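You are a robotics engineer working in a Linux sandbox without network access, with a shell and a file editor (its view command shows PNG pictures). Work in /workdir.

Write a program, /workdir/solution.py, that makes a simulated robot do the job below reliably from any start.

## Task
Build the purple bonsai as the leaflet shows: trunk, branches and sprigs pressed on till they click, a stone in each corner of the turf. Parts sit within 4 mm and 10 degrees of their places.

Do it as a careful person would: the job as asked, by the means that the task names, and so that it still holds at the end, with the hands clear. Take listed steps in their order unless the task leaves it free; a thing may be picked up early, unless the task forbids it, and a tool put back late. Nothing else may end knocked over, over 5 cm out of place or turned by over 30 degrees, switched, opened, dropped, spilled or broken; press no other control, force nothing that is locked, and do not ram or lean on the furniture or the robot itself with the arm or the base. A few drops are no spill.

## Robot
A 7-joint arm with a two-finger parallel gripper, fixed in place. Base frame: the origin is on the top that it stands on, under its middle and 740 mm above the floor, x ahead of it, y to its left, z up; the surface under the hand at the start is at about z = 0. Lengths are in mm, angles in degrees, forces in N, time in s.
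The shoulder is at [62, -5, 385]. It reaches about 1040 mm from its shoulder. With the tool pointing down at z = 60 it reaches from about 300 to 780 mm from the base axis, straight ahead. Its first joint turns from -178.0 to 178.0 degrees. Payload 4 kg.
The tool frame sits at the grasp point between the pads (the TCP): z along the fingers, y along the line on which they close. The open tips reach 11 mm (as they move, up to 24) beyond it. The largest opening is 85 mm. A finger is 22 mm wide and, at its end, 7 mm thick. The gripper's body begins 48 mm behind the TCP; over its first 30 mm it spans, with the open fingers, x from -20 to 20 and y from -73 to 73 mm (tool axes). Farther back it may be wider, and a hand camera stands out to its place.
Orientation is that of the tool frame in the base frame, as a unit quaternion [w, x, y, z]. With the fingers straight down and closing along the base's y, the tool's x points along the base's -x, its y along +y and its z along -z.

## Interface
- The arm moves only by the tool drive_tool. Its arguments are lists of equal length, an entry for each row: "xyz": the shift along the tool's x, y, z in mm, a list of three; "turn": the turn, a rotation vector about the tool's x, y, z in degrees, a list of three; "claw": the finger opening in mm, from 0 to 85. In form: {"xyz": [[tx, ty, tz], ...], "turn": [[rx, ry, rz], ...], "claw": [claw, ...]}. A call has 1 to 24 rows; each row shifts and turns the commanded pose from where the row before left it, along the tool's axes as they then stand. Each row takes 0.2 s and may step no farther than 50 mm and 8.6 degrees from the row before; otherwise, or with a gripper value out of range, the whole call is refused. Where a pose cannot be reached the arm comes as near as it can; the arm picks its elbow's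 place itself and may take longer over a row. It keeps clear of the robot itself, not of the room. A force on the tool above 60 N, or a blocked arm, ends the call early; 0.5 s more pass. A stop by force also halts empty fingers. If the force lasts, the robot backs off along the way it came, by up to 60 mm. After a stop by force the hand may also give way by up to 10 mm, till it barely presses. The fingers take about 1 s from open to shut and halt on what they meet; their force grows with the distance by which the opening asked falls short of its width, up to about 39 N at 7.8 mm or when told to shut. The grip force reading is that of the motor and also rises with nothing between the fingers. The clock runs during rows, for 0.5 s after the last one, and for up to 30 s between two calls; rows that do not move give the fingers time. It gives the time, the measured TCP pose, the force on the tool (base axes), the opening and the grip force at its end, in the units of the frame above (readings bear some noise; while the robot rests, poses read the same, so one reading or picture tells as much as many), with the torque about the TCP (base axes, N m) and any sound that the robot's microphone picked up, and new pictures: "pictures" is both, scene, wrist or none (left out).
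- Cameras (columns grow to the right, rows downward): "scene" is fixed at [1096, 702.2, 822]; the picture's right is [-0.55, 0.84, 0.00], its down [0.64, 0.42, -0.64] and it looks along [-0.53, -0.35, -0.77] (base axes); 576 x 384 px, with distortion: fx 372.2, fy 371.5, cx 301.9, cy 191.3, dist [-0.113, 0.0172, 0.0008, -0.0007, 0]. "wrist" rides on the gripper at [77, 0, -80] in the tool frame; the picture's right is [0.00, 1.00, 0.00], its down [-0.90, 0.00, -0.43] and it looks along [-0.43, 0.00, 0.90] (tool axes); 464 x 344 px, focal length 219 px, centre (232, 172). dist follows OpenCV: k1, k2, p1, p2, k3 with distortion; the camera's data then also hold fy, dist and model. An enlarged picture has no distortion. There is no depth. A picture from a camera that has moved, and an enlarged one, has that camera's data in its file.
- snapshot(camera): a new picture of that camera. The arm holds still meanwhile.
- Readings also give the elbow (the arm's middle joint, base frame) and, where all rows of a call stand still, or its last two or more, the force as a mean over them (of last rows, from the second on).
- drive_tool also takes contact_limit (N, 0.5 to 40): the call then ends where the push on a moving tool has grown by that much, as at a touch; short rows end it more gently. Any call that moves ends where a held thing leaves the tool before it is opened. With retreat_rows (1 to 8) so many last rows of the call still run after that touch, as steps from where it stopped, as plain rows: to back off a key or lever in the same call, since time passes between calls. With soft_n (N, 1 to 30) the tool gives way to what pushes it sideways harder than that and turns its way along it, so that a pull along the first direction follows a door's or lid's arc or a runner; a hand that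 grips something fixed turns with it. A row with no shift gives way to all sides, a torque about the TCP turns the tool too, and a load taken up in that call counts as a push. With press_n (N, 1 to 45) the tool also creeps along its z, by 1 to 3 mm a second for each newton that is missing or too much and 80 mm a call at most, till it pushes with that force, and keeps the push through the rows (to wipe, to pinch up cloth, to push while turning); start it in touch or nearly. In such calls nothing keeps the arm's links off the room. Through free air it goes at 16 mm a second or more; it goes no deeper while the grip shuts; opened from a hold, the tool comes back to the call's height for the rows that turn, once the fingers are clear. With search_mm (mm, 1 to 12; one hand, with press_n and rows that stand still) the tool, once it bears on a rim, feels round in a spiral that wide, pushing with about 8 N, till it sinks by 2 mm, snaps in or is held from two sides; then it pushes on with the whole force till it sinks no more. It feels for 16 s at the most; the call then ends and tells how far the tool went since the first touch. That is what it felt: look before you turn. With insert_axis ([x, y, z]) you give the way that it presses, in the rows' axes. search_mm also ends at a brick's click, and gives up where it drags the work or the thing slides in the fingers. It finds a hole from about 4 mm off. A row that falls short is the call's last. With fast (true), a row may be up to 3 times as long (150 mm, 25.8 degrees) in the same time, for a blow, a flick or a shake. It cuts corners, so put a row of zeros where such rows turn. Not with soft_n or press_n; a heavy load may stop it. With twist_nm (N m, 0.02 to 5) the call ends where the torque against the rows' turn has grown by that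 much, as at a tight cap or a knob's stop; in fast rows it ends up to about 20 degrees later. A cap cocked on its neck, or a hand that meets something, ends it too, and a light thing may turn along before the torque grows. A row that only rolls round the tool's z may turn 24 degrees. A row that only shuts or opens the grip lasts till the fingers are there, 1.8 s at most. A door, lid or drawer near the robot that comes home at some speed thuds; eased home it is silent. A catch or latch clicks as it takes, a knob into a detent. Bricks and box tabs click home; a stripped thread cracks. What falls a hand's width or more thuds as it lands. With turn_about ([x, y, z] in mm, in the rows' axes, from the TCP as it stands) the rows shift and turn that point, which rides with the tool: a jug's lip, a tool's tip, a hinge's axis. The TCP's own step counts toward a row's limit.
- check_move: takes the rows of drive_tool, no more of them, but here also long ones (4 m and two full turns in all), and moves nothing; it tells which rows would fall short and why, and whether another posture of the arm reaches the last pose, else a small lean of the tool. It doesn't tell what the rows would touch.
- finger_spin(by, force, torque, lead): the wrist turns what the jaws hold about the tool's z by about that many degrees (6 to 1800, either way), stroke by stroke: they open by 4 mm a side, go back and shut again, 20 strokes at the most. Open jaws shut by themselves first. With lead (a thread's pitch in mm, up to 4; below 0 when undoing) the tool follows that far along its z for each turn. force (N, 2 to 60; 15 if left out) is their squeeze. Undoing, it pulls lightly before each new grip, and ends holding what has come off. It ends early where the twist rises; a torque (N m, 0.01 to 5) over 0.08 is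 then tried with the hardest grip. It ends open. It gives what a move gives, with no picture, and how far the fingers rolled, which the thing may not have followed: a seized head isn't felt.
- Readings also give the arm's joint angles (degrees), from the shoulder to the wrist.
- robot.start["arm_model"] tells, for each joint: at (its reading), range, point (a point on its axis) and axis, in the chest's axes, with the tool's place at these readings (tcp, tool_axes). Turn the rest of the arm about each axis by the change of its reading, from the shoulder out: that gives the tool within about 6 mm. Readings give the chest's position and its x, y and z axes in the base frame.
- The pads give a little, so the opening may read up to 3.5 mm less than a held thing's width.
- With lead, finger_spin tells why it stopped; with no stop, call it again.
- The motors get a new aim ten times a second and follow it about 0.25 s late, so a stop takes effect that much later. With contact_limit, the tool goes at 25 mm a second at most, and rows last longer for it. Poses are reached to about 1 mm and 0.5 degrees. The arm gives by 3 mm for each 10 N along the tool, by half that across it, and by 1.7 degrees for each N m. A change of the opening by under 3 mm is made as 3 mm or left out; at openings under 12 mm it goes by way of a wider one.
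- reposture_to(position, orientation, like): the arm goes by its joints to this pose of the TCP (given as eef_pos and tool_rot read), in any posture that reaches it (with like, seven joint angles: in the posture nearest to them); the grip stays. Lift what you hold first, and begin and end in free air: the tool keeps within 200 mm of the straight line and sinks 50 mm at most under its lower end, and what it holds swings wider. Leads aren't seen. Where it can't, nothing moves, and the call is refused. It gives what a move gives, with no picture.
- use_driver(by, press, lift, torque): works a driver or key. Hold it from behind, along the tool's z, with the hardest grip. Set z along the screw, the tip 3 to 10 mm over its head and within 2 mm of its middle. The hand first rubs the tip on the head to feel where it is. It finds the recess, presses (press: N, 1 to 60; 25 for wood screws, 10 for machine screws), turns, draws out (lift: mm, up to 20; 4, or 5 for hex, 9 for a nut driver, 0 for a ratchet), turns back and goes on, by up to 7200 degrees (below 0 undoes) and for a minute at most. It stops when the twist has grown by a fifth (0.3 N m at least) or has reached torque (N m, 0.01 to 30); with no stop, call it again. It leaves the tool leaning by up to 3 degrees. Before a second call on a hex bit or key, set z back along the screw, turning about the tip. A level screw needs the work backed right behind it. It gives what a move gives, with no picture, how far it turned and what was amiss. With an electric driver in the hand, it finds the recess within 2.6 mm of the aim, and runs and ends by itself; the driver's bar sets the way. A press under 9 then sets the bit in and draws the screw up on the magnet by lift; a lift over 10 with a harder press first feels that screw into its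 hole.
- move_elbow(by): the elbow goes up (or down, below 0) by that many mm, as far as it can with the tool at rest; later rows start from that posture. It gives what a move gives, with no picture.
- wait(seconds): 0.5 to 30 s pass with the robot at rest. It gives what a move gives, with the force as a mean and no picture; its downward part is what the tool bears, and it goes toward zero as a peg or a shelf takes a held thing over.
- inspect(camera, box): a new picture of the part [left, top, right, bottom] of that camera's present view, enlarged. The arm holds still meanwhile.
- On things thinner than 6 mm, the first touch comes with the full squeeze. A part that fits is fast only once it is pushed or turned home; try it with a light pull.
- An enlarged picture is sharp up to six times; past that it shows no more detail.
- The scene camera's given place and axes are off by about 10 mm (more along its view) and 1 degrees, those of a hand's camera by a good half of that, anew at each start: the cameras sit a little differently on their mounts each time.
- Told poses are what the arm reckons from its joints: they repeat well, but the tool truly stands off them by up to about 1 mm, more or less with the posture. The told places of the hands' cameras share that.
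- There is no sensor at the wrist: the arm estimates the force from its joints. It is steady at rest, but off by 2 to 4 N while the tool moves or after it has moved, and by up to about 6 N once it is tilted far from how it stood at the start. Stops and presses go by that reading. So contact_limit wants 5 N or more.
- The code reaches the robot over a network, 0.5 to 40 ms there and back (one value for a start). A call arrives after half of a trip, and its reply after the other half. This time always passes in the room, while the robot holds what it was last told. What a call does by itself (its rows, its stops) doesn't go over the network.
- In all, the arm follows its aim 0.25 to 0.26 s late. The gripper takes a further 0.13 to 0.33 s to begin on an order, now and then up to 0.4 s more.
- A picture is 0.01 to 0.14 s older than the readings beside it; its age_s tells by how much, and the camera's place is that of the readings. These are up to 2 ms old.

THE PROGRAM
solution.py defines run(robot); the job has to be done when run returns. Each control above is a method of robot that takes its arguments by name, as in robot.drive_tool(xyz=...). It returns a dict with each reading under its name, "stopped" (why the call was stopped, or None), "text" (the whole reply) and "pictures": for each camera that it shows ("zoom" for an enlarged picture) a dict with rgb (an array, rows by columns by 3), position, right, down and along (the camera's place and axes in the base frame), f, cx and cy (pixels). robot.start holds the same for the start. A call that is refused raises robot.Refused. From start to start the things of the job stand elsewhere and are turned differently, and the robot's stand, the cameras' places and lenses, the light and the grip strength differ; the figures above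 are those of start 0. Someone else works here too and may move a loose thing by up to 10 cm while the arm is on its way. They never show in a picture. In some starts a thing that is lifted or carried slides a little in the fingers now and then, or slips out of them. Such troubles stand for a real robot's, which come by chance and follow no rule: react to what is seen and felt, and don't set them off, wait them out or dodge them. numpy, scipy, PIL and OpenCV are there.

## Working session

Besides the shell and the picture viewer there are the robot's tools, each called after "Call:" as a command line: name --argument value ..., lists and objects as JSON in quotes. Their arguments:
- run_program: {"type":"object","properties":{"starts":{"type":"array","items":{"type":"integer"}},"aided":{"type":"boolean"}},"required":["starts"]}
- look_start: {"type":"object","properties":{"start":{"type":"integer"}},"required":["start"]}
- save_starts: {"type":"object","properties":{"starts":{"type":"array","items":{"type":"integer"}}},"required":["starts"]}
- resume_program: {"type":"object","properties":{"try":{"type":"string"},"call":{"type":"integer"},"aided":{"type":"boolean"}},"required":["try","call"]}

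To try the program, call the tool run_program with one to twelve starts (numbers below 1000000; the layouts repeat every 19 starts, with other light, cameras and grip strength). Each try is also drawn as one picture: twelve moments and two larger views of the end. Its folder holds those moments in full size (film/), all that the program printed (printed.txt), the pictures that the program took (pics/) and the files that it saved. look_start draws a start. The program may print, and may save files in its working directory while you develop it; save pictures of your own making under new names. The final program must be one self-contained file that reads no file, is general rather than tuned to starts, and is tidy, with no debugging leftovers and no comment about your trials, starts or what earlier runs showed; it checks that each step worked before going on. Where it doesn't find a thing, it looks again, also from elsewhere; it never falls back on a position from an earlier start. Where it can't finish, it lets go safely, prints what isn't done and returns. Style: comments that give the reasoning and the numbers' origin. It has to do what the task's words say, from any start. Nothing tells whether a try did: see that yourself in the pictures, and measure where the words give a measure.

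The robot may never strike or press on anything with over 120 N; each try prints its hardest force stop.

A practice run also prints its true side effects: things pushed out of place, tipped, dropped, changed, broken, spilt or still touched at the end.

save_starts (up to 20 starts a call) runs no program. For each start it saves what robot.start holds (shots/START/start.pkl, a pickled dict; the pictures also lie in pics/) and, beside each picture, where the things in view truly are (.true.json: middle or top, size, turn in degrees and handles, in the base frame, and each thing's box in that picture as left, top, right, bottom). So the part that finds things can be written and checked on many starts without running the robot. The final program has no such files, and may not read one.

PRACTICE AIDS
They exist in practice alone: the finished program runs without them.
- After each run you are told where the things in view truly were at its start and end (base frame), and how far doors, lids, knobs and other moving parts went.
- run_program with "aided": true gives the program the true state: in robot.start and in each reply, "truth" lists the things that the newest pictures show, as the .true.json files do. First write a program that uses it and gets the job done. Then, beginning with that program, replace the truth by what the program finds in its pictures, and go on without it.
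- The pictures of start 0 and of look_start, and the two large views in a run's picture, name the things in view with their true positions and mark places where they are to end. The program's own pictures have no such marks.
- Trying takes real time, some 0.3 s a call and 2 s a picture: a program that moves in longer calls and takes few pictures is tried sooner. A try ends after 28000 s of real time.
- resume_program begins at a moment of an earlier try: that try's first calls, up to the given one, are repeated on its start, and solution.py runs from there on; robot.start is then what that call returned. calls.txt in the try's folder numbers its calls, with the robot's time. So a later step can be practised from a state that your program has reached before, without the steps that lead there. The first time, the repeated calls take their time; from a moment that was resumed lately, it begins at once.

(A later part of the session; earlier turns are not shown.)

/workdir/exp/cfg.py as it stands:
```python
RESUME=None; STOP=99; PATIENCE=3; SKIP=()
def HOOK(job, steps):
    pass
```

```bash
cd /workdir && wc -l src/* solution.py && cat prep.py build.sh
```

```text
   100 src/00_head.py
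    25 src/05_dev.py
    93 src/10_kin.py
   341 src/20_vision.py
    68 src/30_hand.py
    52 src/39_limbs.py
   254 src/40_parts.py
   186 src/50_plan.py
   136 src/60_arm.py
   104 src/70_find.py
   252 src/72_find_parts.py
   219 src/80_bench.py
   298 src/85_hold.py
   241 src/90_job.py
  2398 solution.py
  4767 total
#!/usr/bin/env python3
# prep.py [run state [stop]] : builds solution.py (optionally to resume) and tells the call number
import sys,glob,pickle,os
a=sys.argv[1:]; main=os.environ.get('MAIN','')
path=None; stop=int(a[2]) if len(a)>2 else 99
if a and a[0]!='-':
    R=glob.glob(f'/workdir/runs/{a[0]}*')[0]; path=f'{R}/{a[1]}.pkl'; t=pickle.load(open(path,'rb'))['t']
    calls=[l.split() for l in open(R+'/calls.txt') if l[0].isdigit()]
    n=max(int(c[0]) for c in calls if float(c[1])<=t+0.45); print(os.path.basename(R),'call',n,'t',t,calls[n-1:n+1])
open('/workdir/exp/cfg.py','w').write(f'RESUME={path!r}; STOP={stop}; PATIENCE={os.environ.get("PAT",3)}; SKIP={os.environ.get("SKIP","()")}\ndef HOOK(job, steps):\n    '+os.environ.get('HOOK','pass')+'\n')
os.system('cd /workdir && ./build.sh exp/cfg.py exp/state.py '+main)
#!/bin/bash
# ./build.sh [extra files]: all of src/ (plus extras) -> solution.py ; FINAL=1 strips the DEV lines
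cd /workdir; cat src/*.py "$@" > solution.py
if [ -n "$FINAL" ]; then sed -i '/# DEV$/d' solution.py; fi
python3 -m py_compile solution.py && wc -l solution.py
```

```bash
cd /workdir && cat src/90_job.py
```

```text
# ---------------------------------------------------------------- building

PART_COUNT = 18
PATIENCE = 30  # how many mishaps are put right before the job is given up
# Where to try a part that bears on its peg's end: along the hand camera's line of sight, in which it judges
# worst, and across it. A pin finds its socket from about 1.4 mm off.
HOPS = [(0, 0), (2, 0), (-2, 0), (0, 1.8), (0, -1.8), (4, 0), (-4, 0)]


class Job(Handler):
    mishaps = 0

    def line_up(self, step, place):
        """Brings the held part 8 mm over its peg and measures both: the hand camera sees finely across its line of
        sight, the scene camera makes up for the rest. Returns the tool pose at which the part is home."""
        arm, held, height = self.arm, self.held, step.depth + 8
        arm.glide(shifted(self.planter.pose @ place @ inv(held.pose), height * UP), 8)
        DEV["tag"] = "lineup"  # DEV
        radius = {SPRIG: 30, STONE: 70}.get(step.kind, 60)
        views = [arm.look(apply(self.planter.pose @ place, [0, 0, height]), radius, camera) for camera in ("wrist", "scene")]
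        before = held.pose  # DEV
        save("lineup%d" % views[0].number, dict(held=held.pose, pivot=held.pivot, planter=self.planter.pose, place=place, step=step.name, built=[(s.name, s.measured) for s in self.built], opening=arm.opening, truth=DEV.get("truth")))  # DEV
        target = self.measure_mates(place, views, radius)
        log("line up: held", (held.pose - before)[:3, 3], rotvec(held.pose[:3, :3] @ before[:3, :3].T), "match %.2f" % held.match, held.seen_in, "target", ((target.pose - self.planter.pose) @ place)[:3, 3], "match %.2f" % target.match, target.seen_in, "pic", views[0].number); note_truth(held, arm.tool)  # DEV
        return (target.pose if target.match > 0.3 else self.planter.pose) @ place @ inv(held.pose)

    def measure_mates(self, place, views, radius):
        """Fits the held part and the tree: first as a whole, then only round the place, as each joint has some play."""
        held, scene = self.held, views[1]
        target = self.assembly((2, 2, 0.7, 0.2, 0.2, 0.7), place[:3, 3])
        fit([target], [view.behind([held]) for view in views[:1]], (5, 3, 2, 1.2))
        registered = scene.behind([held])
        registered.play = 2 * SCENE_PLAY
        fit([Body(target.shape, target.pose)], [registered], (6, 4, 2.5, 1.5, 1))
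        scene.pose, scene.play = registered.fitted, SCENE_PLAY / 2
        target.play, target.focus = 0.6 * target.play, radius
        held.play = hold_play(held.kind)
        fit([held, target], views, (6, 5, 4, 3, 2, 1.2, 0.8, 0.6))
        return target

    def push(self, force):
        """Pushes straight down."""
        arm = self.arm
        arm.drive([arm.aim] * 4, press_n=force, insert_axis=(-arm.aim[2, :3]).tolist())

    def enter(self, step, home):
        """Lowers the held part over its peg, and tells whether it has gone on. While it bears on the peg's end, it is
        lifted and tried a little aside: feeling round would drag the planter or tip the part in the fingers."""
        arm = self.arm
        ahead = unit((apply(home, self.held.pose[:3, 3]) - apply(home, arm.mount[:3, 3])) * [1, 1, 0])
        heights = np.r_[step.depth + np.arange(2, -4, -1), np.arange(step.depth - 5, -6, -2)]
        for along, across in HOPS:
            at = shifted(home, along * ahead + across * np.cross(UP, ahead))
            arm.aim = arm.tool
            arm.glide(shifted(at, (step.depth + 3.5) * UP), 3)
            arm.drive([shifted(at, height * UP) for height in heights], contact_limit=6)
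            log("touch at", (arm.tool - home)[:3, 3])  # DEV
            if (arm.tool - home)[2, 3] > step.depth / 3 and self.held is not None and arm.opening > 2.5:
                self.push(7)  # it may only have met the socket's chamfer
                log("pushed to", (arm.tool - home)[:3, 3])  # DEV
            if not self.holding():
                raise Trouble(f"the {step.kind.name} has slipped out of the fingers")
            if (arm.tool - home)[2, 3] < step.depth / 2:
                return (arm.tool - home)[2, 3] > -4  # what sinks past its place has missed
            arm.drive([shifted(arm.aim, 5 * UP)] * 2)
        return False

    def press(self, forces, clicks, travel):
        """Presses harder and harder till a new click is heard, or till the fingers have gone so far that they
        must be sliding, and takes the load off again."""
        arm, floor = self.arm, self.arm.tool[2, 3] - travel
        for force in forces:
            if arm.clicks == clicks and arm.tool[2, 3] > floor:
                self.push(force)
                log("pressed", force, "%.1f" % (arm.tool[2, 3] - floor - travel))  # DEV
        arm.ease()

    def pin_shows(self, step):
        """A sprig that has slid down beside its pin leaves the green bare."""
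        DEV["tag"] = "pin"  # DEV
        pin = apply(self.planter.pose @ step.seat, np.outer((5, 7, 9), UP))
        shown = [self.arm.look(pin[1], 30, camera).probe("green", pin, 2.5).mean() for camera in ("wrist", "scene")]
        log("pin shows", shown)  # DEV
        return max(shown) > 0.2

    def put(self, step):
        """Carries the held part to its place, leaves it there and, if the grip allows, presses it home."""
        arm, held = self.arm, self.held
        self.watch_planter()
        for _ in range(2):  # a part that has slid in the fingers on the way wants another pose of the hand
            before = held.pose
            goal = self.bring(self.planter.pose @ step.seat @ step.ways, 1.2 * step.ways[:, 2, 3], step.kind is not STONE)
            self.measure_held()
            if np.all(np.less(gap(before, held.pose), (4, 6))):
                break
        clicks, place = arm.clicks, inv(self.planter.pose) @ goal
        for _ in range(3):
            home = self.line_up(step, place)
            if step.kind is STONE:
                arm.aim = arm.tool
                arm.line(home, 2, contact_limit=10)
                log("stone left at", (arm.tool - home)[:3, 3], place[2, 3] - TURF)  # DEV
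                break
            entered = self.enter(step, home)
            if entered and on_axis(inv(held.pose)):
                self.press((9, 13, 17, 22, 28), clicks, 3.5)
            step.fast = arm.clicks > clicks
            if step.fast or entered and not (step.kind is SPRIG and self.pin_shows(step)):
                break
            arm.line(shifted(arm.aim, (home[2, 3] + step.depth + 14 - arm.aim[2, 3]) * UP), 4)
            self.measure_held()
        else:
            arm.line(shifted(arm.aim, 20 * UP), 8)
            raise Trouble(f"the {step.name} does not go on")
        self.built.append(step)
        self.let_go()

    def press_from_above(self, step):
        """The pads slide on a smooth part from about 20 N on. Fingertips that stand on it need no friction."""
        arm, presses, clicks = self.arm, step.kind.presses, self.arm.clicks
        width, obstacles = presses["width"][0], self.obstacles()
        opening = width + 8 * (width > 0)
        tools = shifted(self.planter.pose @ step.seat @ presses["tool"], 5 * UP)
        cost, q = rate_grips(self.kin, obstacles, tools, np.full(len(tools), opening), 0, arm.joints, 0)
        cost += presses["cost"]
        log("presses", np.sort(cost)[:4], np.argmin(cost))  # DEV
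        arm.grip(opening)
        for k in np.argsort(cost)[:6]:
            if np.isfinite(cost[k]) and self.travel(q[k], tools[k] @ pose([0, 0, -BACK_OFF]), obstacles):
                break
        else:
            raise Trouble(f"the {step.name} cannot be reached from above")
        arm.glide(tools[k] @ pose([0, 0, -15]), 12)
        arm.line(tools[k], 3, contact_limit=10)
        arm.grip(0)
        self.press((8, 14, 20, 27, 35, 45), clicks, 12)
        step.fast = arm.clicks > clicks
        arm.grip(opening)
        arm.line(tools[k], 4)
        arm.line(tools[k] @ pose([0, 0, -BACK_OFF]), 12)

    def check(self, step):
        """Measures a part against the planter: a stone to see that it is in its place, a trunk or a branch because
        its turn matters for the parts that go on it. What is not there counts as loose again."""
        DEV["tag"] = "after"  # DEV
        kind, views = step.kind, []
        middle = apply(self.planter.pose @ step.seat, kind.middle)
        for count in range(4):
            self.vantage(middle, 250, views, (88, 70, 55) if kind is not SPRIG else (55, 42, 30), steep=kind is STONE and not views)
            views.append(self.arm.look(middle, kind.reach + 55))
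            if count:
                part = Part(kind, self.planter.pose @ step.seat, (3, 3, 0.3, 0.5, 0.5, 8) if kind is STONE else (0.6, 0.6, 0.6, 0.7, 0.7, 2))
                self.built.remove(step)
                part.pivot, base = np.zeros(3), self.assembly((2, 2, 0.3, 0.05, 0.05, 1))
                self.built.append(step)
                fit([part, base], views, (6, 4, 3, 2, 1.2, 0.8, 0.6))
                seen = inv(base.pose) @ part.pose
                log("check", (seen - step.seat)[:3, 3], rotvec(seen[:3, :3] @ step.seat[:3, :3].T), "match %.2f %.2f" % (part.match, base.match), "base", (base.pose - self.planter.pose)[:3, 3]); note_truth(part)  # DEV
                if base.match < 0.3:
                    self.follow_planter(views)
                elif part.match > 0.35:
                    break
        # Of the 4 mm and 10 degrees that are allowed, a little is kept for the error of measuring.
        if part.match > 0.2 and np.all(np.less(gap(seen, step.seat), (3.2, 7.5))):
            step.measured = step.seat if kind is STONE else seen
        elif kind is STONE or not step.fast:
            self.built.remove(step)
            self.loose.append(part)
            raise Trouble(f"the {step.name} is not in its place")

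    def do(self, step, tries=6):
        """Tries one step till it is done, putting right what goes wrong in between."""
        for _ in range(tries):
            try:
                self.recover()
                if step not in self.built:
                    if self.stale or len(self.loose) + len(self.built) < min(self.counted, PART_COUNT):
                        self.survey()
                    self.fetch(step)
                    dump(self, "held%d" % len(self.built))  # DEV
                    self.put(step)
                if not step.fast:
                    dump(self, "set%d" % len(self.built))  # DEV
                    self.press_from_above(step)
                if step.kind is not SPRIG or not step.fast:
                    self.check(step)
                if step.fast:
                    return
                raise Trouble(f"the {step.name} does not click")
            except Trouble as trouble:
                log("TROUBLE", trouble)  # DEV
                dump(self, "trouble%d" % self.mishaps)  # DEV
                self.mishaps += 1
                if self.mishaps >= PATIENCE:
                    raise

    def build(self, steps):
        """A step that will not work is tried once more at the end, when the table is clearer."""
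        for step in 2 * steps:
            if not (step in self.built and step.fast) and (step.mate is None or step.mate in self.built):
                if steps.index(step) > STOP: return  # DEV
                if steps.index(step) in SKIP: continue  # DEV
                log("=====", step.name)  # DEV
                self.do(step)
                dump(self, "done%d" % steps.index(step))  # DEV

    def leave(self):
        """Empties the hand and takes it well away from the tree."""
        try:
            if self.holding():
                self.lay_down()
            self.held = None
            self.vantage(apply(self.planter.pose, [0, 0, 150]), 400)
        except Trouble:
            if self.holding():  # set it down right here
                self.arm.line(shifted(self.arm.aim, -self.arm.aim[2, 3] * UP), contact_limit=5)
                self.let_go()


def on_axis(tools):
    """Whether grips (in the part's frame) pinch it over its socket, where a press does not tilt it."""
    return norm(apply(tools, [0, 0, 15])[..., :2]) < 22


def run(robot):
    DEV["robot"] = robot; DEV["start"] = robot.start  # DEV
    steps, job = leaflet_steps(), Job(robot) if not RESUME else None  # DEV
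    if RESUME: job = load(robot, RESUME, steps)  # DEV
    HOOK(job, steps)  # DEV
    try:
        if not RESUME: job.survey(job.calibrate()); dump(job, "bench")  # DEV
        job.build(steps)
    except Trouble as trouble:
        print("Stopped:", trouble)
    except Exception as e: import traceback; print(repr(e)); log(traceback.format_exc())  # DEV
    save("views", DEV["views"])  # DEV
    if job.planter is not None:
        job.leave()
    left = [step.name for step in steps if not (step in job.built and step.fast)]
    print(len(left), "left,", job.mishaps, "mishaps"); return  # DEV
    print("Not done: " + ", ".join(left) if left else "The bonsai is built.")
```

```bash
cd /workdir && cat src/00_head.py src/05_dev.py src/60_arm.py src/85_hold.py
```

```text
from copy import copy
from functools import cached_property, lru_cache

import cv2
import numpy as np
from scipy import ndimage
from scipy.optimize import least_squares
from scipy.sparse.csgraph import dijkstra
from scipy.spatial import ConvexHull, cKDTree
from scipy.spatial.transform import Rotation

# ---------------------------------------------------------------- geometry
# Poses are 4 x 4 matrices, lengths mm, angles degrees unless said otherwise.

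EX, EY, UP = np.eye(3)


def unit(v):
    v = np.asarray(v, float)
    return v / np.maximum(np.linalg.norm(v, axis=-1, keepdims=True), 1e-12)


def norm(v):
    return np.linalg.norm(v, axis=-1)


def rot(vector):
    """Rotation matrix of a rotation vector in degrees."""
    return Rotation.from_rotvec(np.radians(vector)).as_matrix()


def rotvec(matrix):
    return np.degrees(Rotation.from_matrix(matrix).as_rotvec())


def pose(place=(0, 0, 0), axes=np.eye(3)):
    place, axes = np.asarray(place, float), np.asarray(axes, float)
    out = np.zeros(np.broadcast_shapes(place.shape[:-1], axes.shape[:-2]) + (4, 4))
    out[..., :3, :3], out[..., :3, 3], out[..., 3, 3] = axes, place, 1
    return out


def inv(T):
    back = np.swapaxes(T[..., :3, :3], -1, -2)
    return pose(-(back @ T[..., :3, 3:])[..., 0], back)


def apply(T, points):
    """Points (n x 3, or one) carried by a pose or by a stack of poses."""
    points = np.asarray(points, float)
    if points.ndim == 1:
        return T[..., :3, :3] @ points + T[..., :3, 3]
    return points @ np.swapaxes(T[..., :3, :3], -1, -2) + T[..., None, :3, 3]


def shifted(T, by):
    return pose(T[..., :3, 3] + by, T[..., :3, :3])


def nudged(T, six, about=None):
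    """T shifted by six[:3] and turned by six[3:] (base axes) about a point, by default its origin."""
    about = T[:3, 3] if about is None else about
    turn = rot(six[3:6])
    return pose(turn @ (T[:3, 3] - about) + about + six[:3], turn @ T[:3, :3])


def frame_zy(z, y):
    """Axes with this z, and y as near to the given one as can be."""
    z = unit(z)
    x = unit(np.cross(y, z))
    return np.stack([x, np.cross(z, x), np.broadcast_to(z, x.shape)], -1)


def heading(azimuth, elevation=0.0):
    a, e = np.broadcast_arrays(np.radians(azimuth), np.radians(elevation))
    return np.stack([np.cos(a) * np.cos(e), np.sin(a) * np.cos(e), np.sin(e)], -1)


def azimuth_of(v):
    return np.degrees(np.arctan2(v[..., 1], v[..., 0]))


def wrap(angle):
    return (angle + 180.0) % 360.0 - 180.0


def angle_between(a, b):
    return np.degrees(np.arccos(np.clip(np.sum(unit(a) * unit(b), -1), -1, 1)))


def gap(A, B):
    """Distance and angle between two poses."""
    return norm(A[:3, 3] - B[:3, 3]), norm(rotvec(A[:3, :3].T @ B[:3, :3]))


def between(A, B, share):
    turn = rotvec(A[:3, :3].T @ B[:3, :3])
    return pose(A[:3, 3] + share * (B[:3, 3] - A[:3, 3]), A[:3, :3] @ rot(share * turn))


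import pickle, time, sys  # DEV
np.set_printoptions(precision=1, suppress=True, linewidth=200)  # DEV
DEV = dict(file=None, views=[], tag="", robot=None, t0=time.time())  # DEV
def log(*a):  # DEV
    if DEV["robot"] is None: return  # DEV
    if DEV["file"] is None: DEV["file"] = open("log.txt", "w")  # DEV
    print("%4d" % (time.time() - DEV["t0"]), *a, file=DEV["file"], flush=True)  # DEV
def brief(r):  # DEV
    known = ("t:", "eef_pos", "tool_rot", "ft_force", "mean force", "moment", "grip", "joint angles", "elbow", "chest")  # DEV
    extra = " | ".join(l for l in r["text"].splitlines() if not l.startswith(known))  # DEV
    return "t%.0f %s F%s w%.1f %s" % (r["t"], r["eef_pos"], r["ft_force"], r["grip_width"], extra[:330])  # DEV
def keep(view, picture, arm):  # DEV
    view.number = len(DEV["views"]) + 1  # DEV
    DEV["views"].append(dict({k: v for k, v in picture.items() if k != "rgb"}, tool=None if view.fixed else view.tool, pose=view.pose, opening=arm.opening, q=arm.joints, arm_tool=arm.tool, tag=DEV["tag"], sum=int(picture["rgb"].sum())))  # DEV
    log("picture", view.number, DEV["tag"], "f%d" % picture["f"])  # DEV
def save(name, thing):  # DEV
    pickle.dump(thing, open(name + ".pkl", "wb"))  # DEV
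def note_truth(part, tool=np.eye(4)):  # DEV
    things = DEV.get("truth") or []  # DEV
    things = things["things"] if isinstance(things, dict) else things  # DEV
    T = tool @ part.pose  # DEV
    centre = {"sprig": (0, 0, 30), "stone": (0, 0, 10), "trunk": (1, 17, 89), "long branch": (48, -1, 37), "short branch": (39.5, 0, 36), "forked branch": (34, 0, 37)}[part.kind.name]  # DEV
    mine = apply(T, centre)  # DEV
    near = [t for t in things if part.kind.name in t["name"]]  # DEV
    if near: t = min(near, key=lambda t: norm(t["centre"] - mine)); log("   truth", t["centre"], t["yaw"], t["tilt"], "err", mine - t["centre"], "az %.0f tilt %.0f" % (azimuth_of(T[:3, 0]), angle_between(T[:3, 2], UP)))  # DEV
# ---------------------------------------------------------------- driving the arm

class Arm:
    """The robot's controls, with what has to be remembered between calls."""

    def __init__(self, robot):
        self.robot, self.reading = robot, robot.start
        self.kin = Kinematics(robot.start)
        self.aim = self.tool  # rows count from the commanded pose, not from the measured one
        self.claw = 85.0
        self.mount = NOMINAL_MOUNT
        self.scene = View(robot.start["pictures"]["scene"], robot_body(self.kin, self.joints, self.opening), self.tool)
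        self.wrist = robot.start["pictures"]["wrist"]
        self.settled, self.scene_is_calibrated = True, False
        self.clicks = 0  # how many snaps the microphone has heard

    @property
    def tool(self):
        w, x, y, z = self.reading["tool_rot"]
        return pose(self.reading["eef_pos"], Rotation.from_quat([x, y, z, w]).as_matrix())

    @property
    def joints(self):
        return np.array(self.reading["joint angles"], float)

    @property
    def opening(self):
        return float(self.reading["grip_width"])

    @property
    def force(self):
        return np.array(self.reading["ft_force"], float)

    def call(self, control, **arguments):
        try:
            self.reading = getattr(self.robot, control)(**arguments)
        except self.robot.Refused as refusal:
            raise Trouble(f"{control} was refused: {refusal}") from None
        self.settled = False
        self.listen(self.reading)
        log(control, {k: v for k, v in arguments.items() if k not in ("xyz", "turn", "claw", "like", "orientation", "position")}, "->", brief(self.reading))  # DEV
        return self.reading["stopped"]

    def listen(self, reply):
        heard = [line for line in reply["text"].splitlines() if line.startswith("heard")]
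        self.clicks += sum(line.count("snap") + line.count("click") for line in heard)

    def drive(self, poses, **options):
        """Rows through these poses. Returns why the call was stopped, or None."""
        steps = inv(np.array([self.aim, *poses[:-1]])) @ np.array(poses)
        stopped = self.call("drive_tool", xyz=steps[:, :3, 3].tolist(), turn=rotvec(steps[:, :3, :3]).tolist(),
                            claw=[self.claw] * len(poses), **options)
        self.aim = self.tool if stopped or "press_n" in options or gap(self.tool, poses[-1])[0] > 6 else poses[-1]
        return stopped

    def line(self, target, step=25.0, **options):
        """Straight to a pose, ending with a still row in which the arm catches up."""
        distance, angle = gap(self.aim, target)
        count = int(np.clip(np.ceil(max(distance / step, angle / 6)), 1, 23))
        return self.drive([between(self.aim, target, k / count) for k in range(1, count + 1)] + [target], **options)

    def glide(self, target, step=25.0):
        """A straight move that should meet nothing."""
        stopped = self.line(target, step)
        if stopped or gap(self.tool, target)[0] > 6:
            raise Trouble(f"a straight move fell short ({stopped})")
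        self.settled = True

    def ease(self):
        """After a push the arm is still wound up; it gives 1.5 to 3 mm for each 10 N."""
        for _ in range(4):
            if self.force[2] > 6:
                self.drive([shifted(self.aim, 0.17 * self.force[2] * UP)] * 2)

    def grip(self, opening):
        opening = float(np.clip(opening, 0, 85))
        if opening != self.claw:
            self.claw = opening
            self.drive([self.aim])

    def rest(self):
        if not self.settled:
            self.call("wait", seconds=0.5)
            self.settled = True

    def follow(self, route):
        """Goes through postures, in hops short enough for the robot to take them joint by joint as planned."""
        for goal in route:
            start = self.joints
            hops = int(max(np.abs(goal - start) @ JOINT_WEIGHT / 110, np.abs(goal - start).max() / 120)) + 1
            for share in np.arange(1, hops + 1) / hops:
                self.hop(start + share * (goal - start))

    def hop(self, q, splits=2):
        target = self.kin.forward(q)
        x, y, z, w = Rotation.from_matrix(target[:3, :3]).as_quat().tolist()
        try:
            stopped = self.call("reposture_to", position=target[:3, 3].tolist(), orientation=[w, x, y, z], like=q.tolist())
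        except Trouble:
            if splits == 0:
                raise
            self.hop((self.joints + q) / 2, splits - 1)
            return self.hop(q, splits - 1)
        log("   dq", (self.joints - q).round())  # DEV
        self.aim = target
        if stopped or gap(self.tool, target)[0] > 10:
            self.aim = self.tool
            raise Trouble(f"the arm was stopped on its way ({stopped or 'it met something'})")

    def camera(self):
        """The hand camera as it stands, without a new picture."""
        return View(self.wrist, hand_body(self.opening), self.tool, self.mount)

    def look(self, at=None, radius=None, camera="wrist"):
        """A new picture: the whole view, or enlarged to show a ball of this radius round a point."""
        self.rest()
        whole = self.camera() if camera == "wrist" else self.scene
        if at is None or not whole.shows(at):
            reply = self.robot.snapshot(camera=camera)
        else:
            middle, depth = whole.project(at)
            share = np.clip(2 * radius * whole.focal[1] / depth / whole.size[1], 1 / 6, 1)
            corner = np.clip(middle - share * whole.size / 2, 0, (1 - share) * whole.size)
            reply = self.robot.inspect(camera=camera, box=[*corner.tolist(), *(corner + share * whole.size).tolist()])
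        self.listen(reply)
        picture = reply["pictures"].get("zoom") or reply["pictures"][camera]
        DEV["truth"] = reply.get("truth")  # DEV
        if camera == "wrist":
            view = View(picture, hand_body(self.opening), self.tool, self.mount)
        else:
            view = View(picture, robot_body(self.kin, self.joints, self.opening), self.tool)
            view.pose = self.scene.pose
        keep(view, picture, self)  # DEV
        return view


# ---------------------------------------------------------------- taking, holding and laying down

EASE = 5  # how much wider than a part the fingers open to leave it


class Step:
    """One part's place on the planter or on its mate, and how far the peg or pin there goes into it."""

    def __init__(self, name, kind, place, depth=0.0, mate=None):
        self.name, self.kind, self.place, self.depth, self.mate = name, kind, place, depth, mate
        self.measured = None  # where the part is seen to sit: the pegs leave it about 3 degrees of play
        self.fast = kind is STONE  # whether it needs no more pressing
        # The ways to leave it there: a sprig is round, and the rim keeps the fingers from setting a stone quite down.
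        self.ways = level_poses([0, 0, 0], 15 if kind is SPRIG else 360)
        if kind is STONE:
            self.ways = pose(np.outer(np.arange(1, 9), UP))

    @property
    def seat(self):
        """The part's pose in the planter's frame."""
        if self.measured is not None:
            return self.measured
        return self.place if self.mate is None else self.mate.seat @ self.place


def leaflet_steps():
    """In the leaflet's order. Within one of its pictures the lower pins come first, while the hand has room there."""
    trunk = Step("trunk", TRUNK, TRUNK_SEAT, 17.4)
    branches = {colour: Step(BRANCHES[colour].name, BRANCHES[colour], pose(top, rot(azimuth * UP)), PEG_LENGTH, trunk)
                for colour, (top, azimuth) in STUBS.items()}
    steps = [*(Step(f"stone {k + 1}", STONE, place) for k, place in enumerate(STONE_PLACES)), trunk, *branches.values()]
    for mates in ((trunk, branches["blue"]), [branches["red"]], [branches["yellow"]]):
        sprigs = [Step(f"sprig {k + 1} on the {mate.name}", SPRIG, pose(pin), PIN_LENGTH, mate)
                  for mate in mates for k, pin in enumerate(mate.kind.pins)]
        steps += sorted(sprigs, key=lambda step: step.seat[2, 3])
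    return steps


class Handler(Bench):
    def rate(self, poses, grips, obstacles, spare, least=1.2):
        """Costs and postures (poses x grips) of the hand at a part that stands at one of these poses."""
        tools = np.reshape(poses, (-1, 1, 4, 4)) @ grips["tool"]
        widths = np.broadcast_to(grips["width"], tools.shape[:2])
        cost, q = rate_grips(self.kin, obstacles, tools.reshape(-1, 4, 4), widths.ravel(), spare, self.arm.joints, least)
        return cost.reshape(tools.shape[:2]), q.reshape(*tools.shape[:2], 7)

    def seat_costs(self, step, without):
        """For each firm grip, the cost of putting the part in its place with it."""
        grips, stone = step.kind.grips, step.kind is STONE
        seat = self.planter.pose @ step.seat @ (step.ways[-1] if stone else np.eye(4))
        cost = self.rate(seat, grips, self.obstacles(without), EASE)[0][0]
        if step.kind is SPRIG:  # grips that differ only by a turn about the stem serve alike
            family = np.unique(grips["tool"][:, 2].round(2) + 0.0, axis=0, return_inverse=True)[1].ravel()
            cost = np.array([cost[family == k].min() for k in range(family.max() + 1)])[family]
        return cost + grips["cost"]

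    def pick_costs(self, part, grips):
        """Grips like those that have failed on the part cost more."""
        cost, q = self.rate(part.pose, grips, self.obstacles(part), part.kind.spare, 0 if part.kind is STONE else 1.2)
        for tool in part.tried:
            cost[0] += 4 * (norm(grips["tool"][:, :3, 3] - tool[:3, 3]) < 12) * (angle_between(grips["tool"][:, :3, 1], tool[:3, 1]) < 20)
        return cost[0], q[0]

    def free_spots(self, obstacles, count=5):
        """Places on the bare table with much room round them and in easy reach."""
        places = apply(self.table, block(np.arange(-540, 541, 20), np.arange(100, 500, 20), [0]))
        room = cKDTree(obstacles.balls[obstacles.balls[:, 2] < 250, :2]).query(places[:, :2])[0]
        merit = np.minimum(room, 130) - 0.3 * np.maximum(np.abs(norm(places - self.kin.shoulder * [1, 1, 0]) - 560) - 120, 0)
        merit[obstacles.block_gap((places + 12 * UP)[:, None]) < 10] = -np.inf
        return [T[:3, 3] for T in distinct(pose(places[np.argsort(-merit)]), count, 55, 0)]

    def spread_out(self, kind, rests, costs, obstacles):
        """These ways for a part to lie, turned every way on the free spots, and their costs."""
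        rests = level_poses(self.free_spots(obstacles), 30)[:, None] @ rests
        costs, rests = np.broadcast_to(costs, rests.shape[:2]).ravel(), rests.reshape(-1, 4, 4)
        free = obstacles.load_gap(shifted(rests, 9 * UP), kind.balls) > 6
        return rests[free], costs[free]

    def plan_rests(self, part, seat_cost, obstacles):
        """Poses to lay a part down in, each with the cost of getting it from there to its place. A shaky one
        is hardly worth a try once the part has had to be taken up again."""
        kind, finals = part.kind, some_best(seat_cost, 60)
        rests, risk = self.spread_out(kind, kind.rests[0], kind.rests[1] * 5.0 * part.failures, obstacles)
        if not len(rests) or not len(finals):
            raise Trouble(f"no way to turn the {kind.name} over")
        onward = (self.rate(rests, subset(kind.grips, finals), obstacles, kind.spare)[0] + seat_cost[finals]).min(1)
        return rests, np.minimum(onward, 25) + risk  # a poor rest may still lead to a better one

    def locate(self, part):
        """Looks at a part from two sides, or more if its outline is not clear, and farther round if it is not there."""
        DEV["tag"] = "locate"  # DEV
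        kind, views, new = part.kind, [], None
        for elevations in ((88, 70, 55, 42), (88, 70, 55, 42), (55, 42, 30), (70, 55, 42)):
            self.vantage(part.middle, 230, views, elevations, steep=kind is STONE and not views)
            views.append(self.arm.look(part.middle, kind.reach + 55))
            if len(views) > 1:
                found = [p for p in self.take_stock(views, part.middle, kind.reach + 40, {SPRIG, STONE, kind}) if p.kind is kind]
                new = min(found, key=lambda p: norm(p.middle - part.middle), default=None)
                if new is not None:
                    fit([new], new.views, (5, 3, 2, 1.2, 0.8, 0.6))
                    log("located match %.2f" % new.match, new.seen); note_truth(new)  # DEV
                    if new.match > 0.45 and new.seen > 15:
                        break
                elif len(views) > 2:
                    break
        if new is None:
            self.loose = [other for other in self.loose if other is not part]
            self.search(part.middle, kind.reach + 115)
            raise Trouble(f"the {kind.name} is not where it was")
        new.tried = part.tried if norm(new.middle - part.middle) < 6 else []
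        new.failures = part.failures
        return new

    def search(self, middle, radius):
        DEV["tag"] = "search"  # DEV
        self.take_stock(self.look_round(middle, 350, radius + 15, 3), middle, radius, ALL_KINDS)

    def plan_detour(self, part, seat_cost):
        """The ways to take a part and lay it down so that it can be taken better: grips, costs, postures,
        and the rests with their onward costs."""
        obstacles = self.obstacles(part)
        rests, onward = self.plan_rests(part, seat_cost, obstacles)
        grips = part.kind.grips
        if not part.on_peg:  # pinched anyhow, it would jam there and take the board along
            grips = {key: np.concatenate([grips[key], column]) for key, column in loose_grips(self.kin, obstacles, part).items()}
        cost, q = self.pick_costs(part, grips)
        picks, best = some_best(cost + grips["cost"], 80), some_best(onward, 80)
        grips, cost, q = subset(grips, picks), cost[picks], q[picks]
        if len(picks):
            cost += grips["cost"] + (self.rate(rests[best], grips, obstacles, EASE)[0] + onward[best, None]).min(0)
        return grips, cost, q, rests, onward

    def choose(self, step):
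        """The loose part that is easiest to bring to this step's place, and what each grip costs there."""
        kind = step.kind
        parts = [part for part in self.loose if part.kind is kind]
        if not parts:
            self.stale = True
            raise Trouble(f"no {kind.name} is to be found")
        parts = [part for part in parts if self.in_planter(part.middle) and part.failures < 3][:1] or parts  # those are in the way
        seat_cost = self.seat_costs(step, parts[0] if len(parts) == 1 else None)
        costs = [self.pick_costs(part, kind.grips)[0] for part in parts]
        ranks = [min((cost + seat_cost).min(), cost.min() + 20, 60) + 4 * part.failures for cost, part in zip(costs, parts)]
        log("ranks", np.array(ranks))  # DEV
        return parts[np.argmin(ranks)], seat_cost

    def fetch(self, step):
        """Takes a part for this step, if need be by way of laying it down otherwise. Returns when it is held ready."""
        kind = step.kind
        for _ in range(4):
            part, seat_cost = self.choose(step)
            part = self.locate(part)
            part.failures += 1  # this counts against it for as long as it is not in its place
            cost, q = self.pick_costs(part, kind.grips)
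            log("pick", np.isfinite(cost).sum(), "seat", np.isfinite(seat_cost).sum(), "both", np.isfinite(cost + seat_cost).sum(), "best %.1f" % (cost + seat_cost).min())  # DEV
            direct = cost + seat_cost
            if direct.min() > 9:
                grips, detour, detour_q, rests, onward = self.plan_detour(part, seat_cost)
                log("detour %.1f" % detour.min(initial=99), len(detour), len(rests))  # DEV
                if detour.min(initial=np.inf) + 3 < direct.min():
                    self.pick(part, grips, detour, detour_q)
                    self.lay_down(rests, onward)
                    continue
            return self.pick(part, kind.grips, direct, q)
        raise Trouble(f"the {kind.name} does not come to lie in a useful way")

    def grasp(self, part, grips, cost, q):
        """Shuts the fingers on a loose part with the cheapest grip that the arm can get to."""
        arm, kind = self.arm, part.kind
        for k in np.argsort(cost)[:8]:
            if np.isfinite(cost[k]):
                arm.grip(grips["width"][k] + kind.spare)
                if self.travel(q[k], part.pose @ grips["tool"][k] @ pose([0, 0, -BACK_OFF]), self.obstacles()):
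                    break
        else:
            raise Trouble(f"the {kind.name} is out of reach")
        grip, width = grips["tool"][k], grips["width"][k]
        part.tried = part.tried + [grip]
        log("grip", k, "cost %.1f" % cost[k], "width", width, "z in part", grip[:3, 2], "at", grip[:3, 3], "z", (part.pose @ grip)[:3, 2])  # DEV
        DEV["tag"] = "before"  # DEV
        view = self.screened([arm.look(part.middle, kind.reach + 12)], pot=part.middle[2] < TURF)
        before = part.pose  # DEV
        if presence(part, view) < 0.3:
            raise Trouble(f"the {kind.name} has been moved")
        fit([part], part.views + view, (5, 3, 2, 1.2, 0.8, 0.6))
        log("sharpened %.1f %.1f" % gap(before, part.pose), "match %.2f" % part.match, part.seen); note_truth(part)  # DEV
        at = part.pose @ grip
        at = shifted(at, max(2.0 - apply(at, hand_corners(width))[:, 2].min(), 0) * UP)
        arm.glide(at @ pose([0, 0, -38]), 15)
        if not arm.line(at, 5, contact_limit=7) or gap(arm.tool, at)[0] < 2.5:
            arm.grip(0)
            arm.rest()
            # The pads read up to 3.5 mm under a part's width, limbs are knotty, a crown gives and a stone may turn.
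            if max(width - (14 if kind in (SPRIG, STONE) else 7), 3) < arm.opening < width + 7:
                self.loose.remove(part)
                self.held = Part(kind, inv(arm.tool) @ part.pose, hold_play(kind))
                self.held.held, self.held.width, self.held.failures = True, self.width_held(kind), part.failures
                return
        arm.grip(width + kind.spare)
        arm.line(arm.aim @ pose([0, 0, -BACK_OFF]), 12)
        raise Trouble(f"the fingers did not get round the {kind.name}")

    def width_held(self, kind):
        """In steps of 3 mm, so that the few shapes of the hand can be kept. A crown springs back to 42 mm."""
        return max(3 * np.ceil(self.arm.opening / 3), 42 * (kind is SPRIG and self.arm.opening > 20))

    def pick(self, part, grips, cost, q):
        arm = self.arm
        self.grasp(part, grips, cost, q)
        at = arm.aim
        if arm.line(shifted(at, LIFT * UP), 5, contact_limit=25) and self.holding():
            arm.line(at, 3, contact_limit=8)
            self.loose.append(part)
            self.let_go()
            raise Trouble(f"the {part.kind.name} does not come free")
        self.measure_held()

    def holding(self):
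        """Fingers that are told to shut end at 0 if nothing is between them."""
        self.arm.rest()
        return self.held is not None and self.arm.opening > 2.5

    def measure_held(self):
        """Finds out how the part sits in the fingers now."""
        arm, held = self.arm, self.held
        if not self.holding():
            raise Trouble(f"the {held.kind.name} has slipped out of the fingers")
        DEV["tag"] = "held"  # DEV
        view = arm.look(apply(arm.tool, held.middle), held.kind.reach + 12)
        before = held.pose  # DEV
        found = find_in_hand(held, view, arm.opening)
        held.width = self.width_held(held.kind)
        log("in hand", (held.pose - before)[:3, 3], rotvec(held.pose[:3, :3] @ before[:3, :3].T), "match %.2f" % held.match, held.seen); note_truth(held, arm.tool)  # DEV
        if not found:
            raise Trouble(f"the {held.kind.name} is not to be made out in the fingers")

    def bring(self, goals, extra=0.0, watched=False):
        """Carries the held part over the best of these goals, and returns that. If it is to be watched there, the
        robot had better not stand in the scene camera's way."""
        held, obstacles = self.held, self.obstacles()
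        tools = goals @ inv(held.pose)
        cost, q = rate_grips(self.kin, obstacles, tools, np.full(len(tools), held.width), EASE, self.arm.joints, -1.5)
        cost += extra
        if watched:
            sight = Obstacles(obstacles.blocks[:1], [chain_balls([(*goals[0, :3, 3], 0), (*self.arm.scene.pose[:3, 3], 0)], 10)])
            cost += 4 * np.minimum(short_of(np.minimum(sight.hand_gap(tools, held.width), sight.arm_gap(self.kin, q)), 12), 1)
        log("bring", np.sort(cost)[:4], np.argmin(cost))  # DEV
        for k in np.argsort(cost)[:6]:
            if np.isfinite(cost[k]) and self.travel(q[k], shifted(tools[k], LIFT * UP), obstacles):
                return goals[k]
        raise Trouble(f"no way to carry the {held.kind.name} there")

    def let_go(self):
        arm = self.arm
        arm.grip(self.held.width + EASE)
        self.held = None
        arm.line(arm.aim @ pose([0, 0, -BACK_OFF]), 10)

    def lay_down(self, rests=(), onward=()):
        """Lays the held part down in one of these poses. Failing that, it is set down as it hangs in the fingers."""
        arm, held, kind = self.arm, self.held, self.held.kind
        hanging = pose(axes=arm.tool[:3, :3] @ held.pose[:3, :3])
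        balls = placed_balls(hanging, kind.balls)
        hanging = shifted(hanging, -np.r_[apply(hanging, kind.middle)[:2], np.min(balls[:, 2] - balls[:, 3])])
        anyhow, risk = self.spread_out(kind, np.array([hanging, *kind.rests[0]]), np.r_[6, 3 * kind.rests[1]], self.obstacles())
        rest = self.bring(np.array([*rests, *anyhow]), np.r_[onward, 40 + risk])
        at = rest @ inv(held.pose)
        for _ in range(3):  # the force reading jumps as the arm sets off, and may stop it in mid air
            if not arm.line(shifted(at, -2 * UP), 3, contact_limit=6) or (arm.tool - at)[2, 3] < 3 or not self.holding():
                break
        if not self.holding():
            raise Trouble(f"the {kind.name} has slipped out of the fingers")
        log("laid down at", (arm.tool - at)[:3, 3], rest[:3, 3], rest[:3, 2], "tilt %.0f" % angle_between(rest[:3, 2], UP))  # DEV
        self.loose.append(Part(kind, arm.tool @ held.pose))
        self.loose[-1].failures = held.failures
        self.let_go()

    def recover(self):
        """After a mishap: lays down what is still held, or looks for what has dropped."""
        if self.holding():
            self.lay_down()
        elif self.held is not None:
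            fallen, self.held = apply(self.arm.tool, self.held.middle), None
            self.arm.grip(30)
            self.search(fallen * [1, 1, 0] + 25 * UP, 200)


def subset(grips, rows):
    return {key: column[rows] for key, column in grips.items()}


def some_best(cost, count):
    """Indices of finite costs: the best, and an even spread of the rest for variety."""
    order = np.argsort(cost)[:np.isfinite(cost).sum()]
    rest = order[count // 2:]
    return np.r_[order[:count // 2], rest[::max(2 * len(rest) // count, 1)]].astype(int)
```

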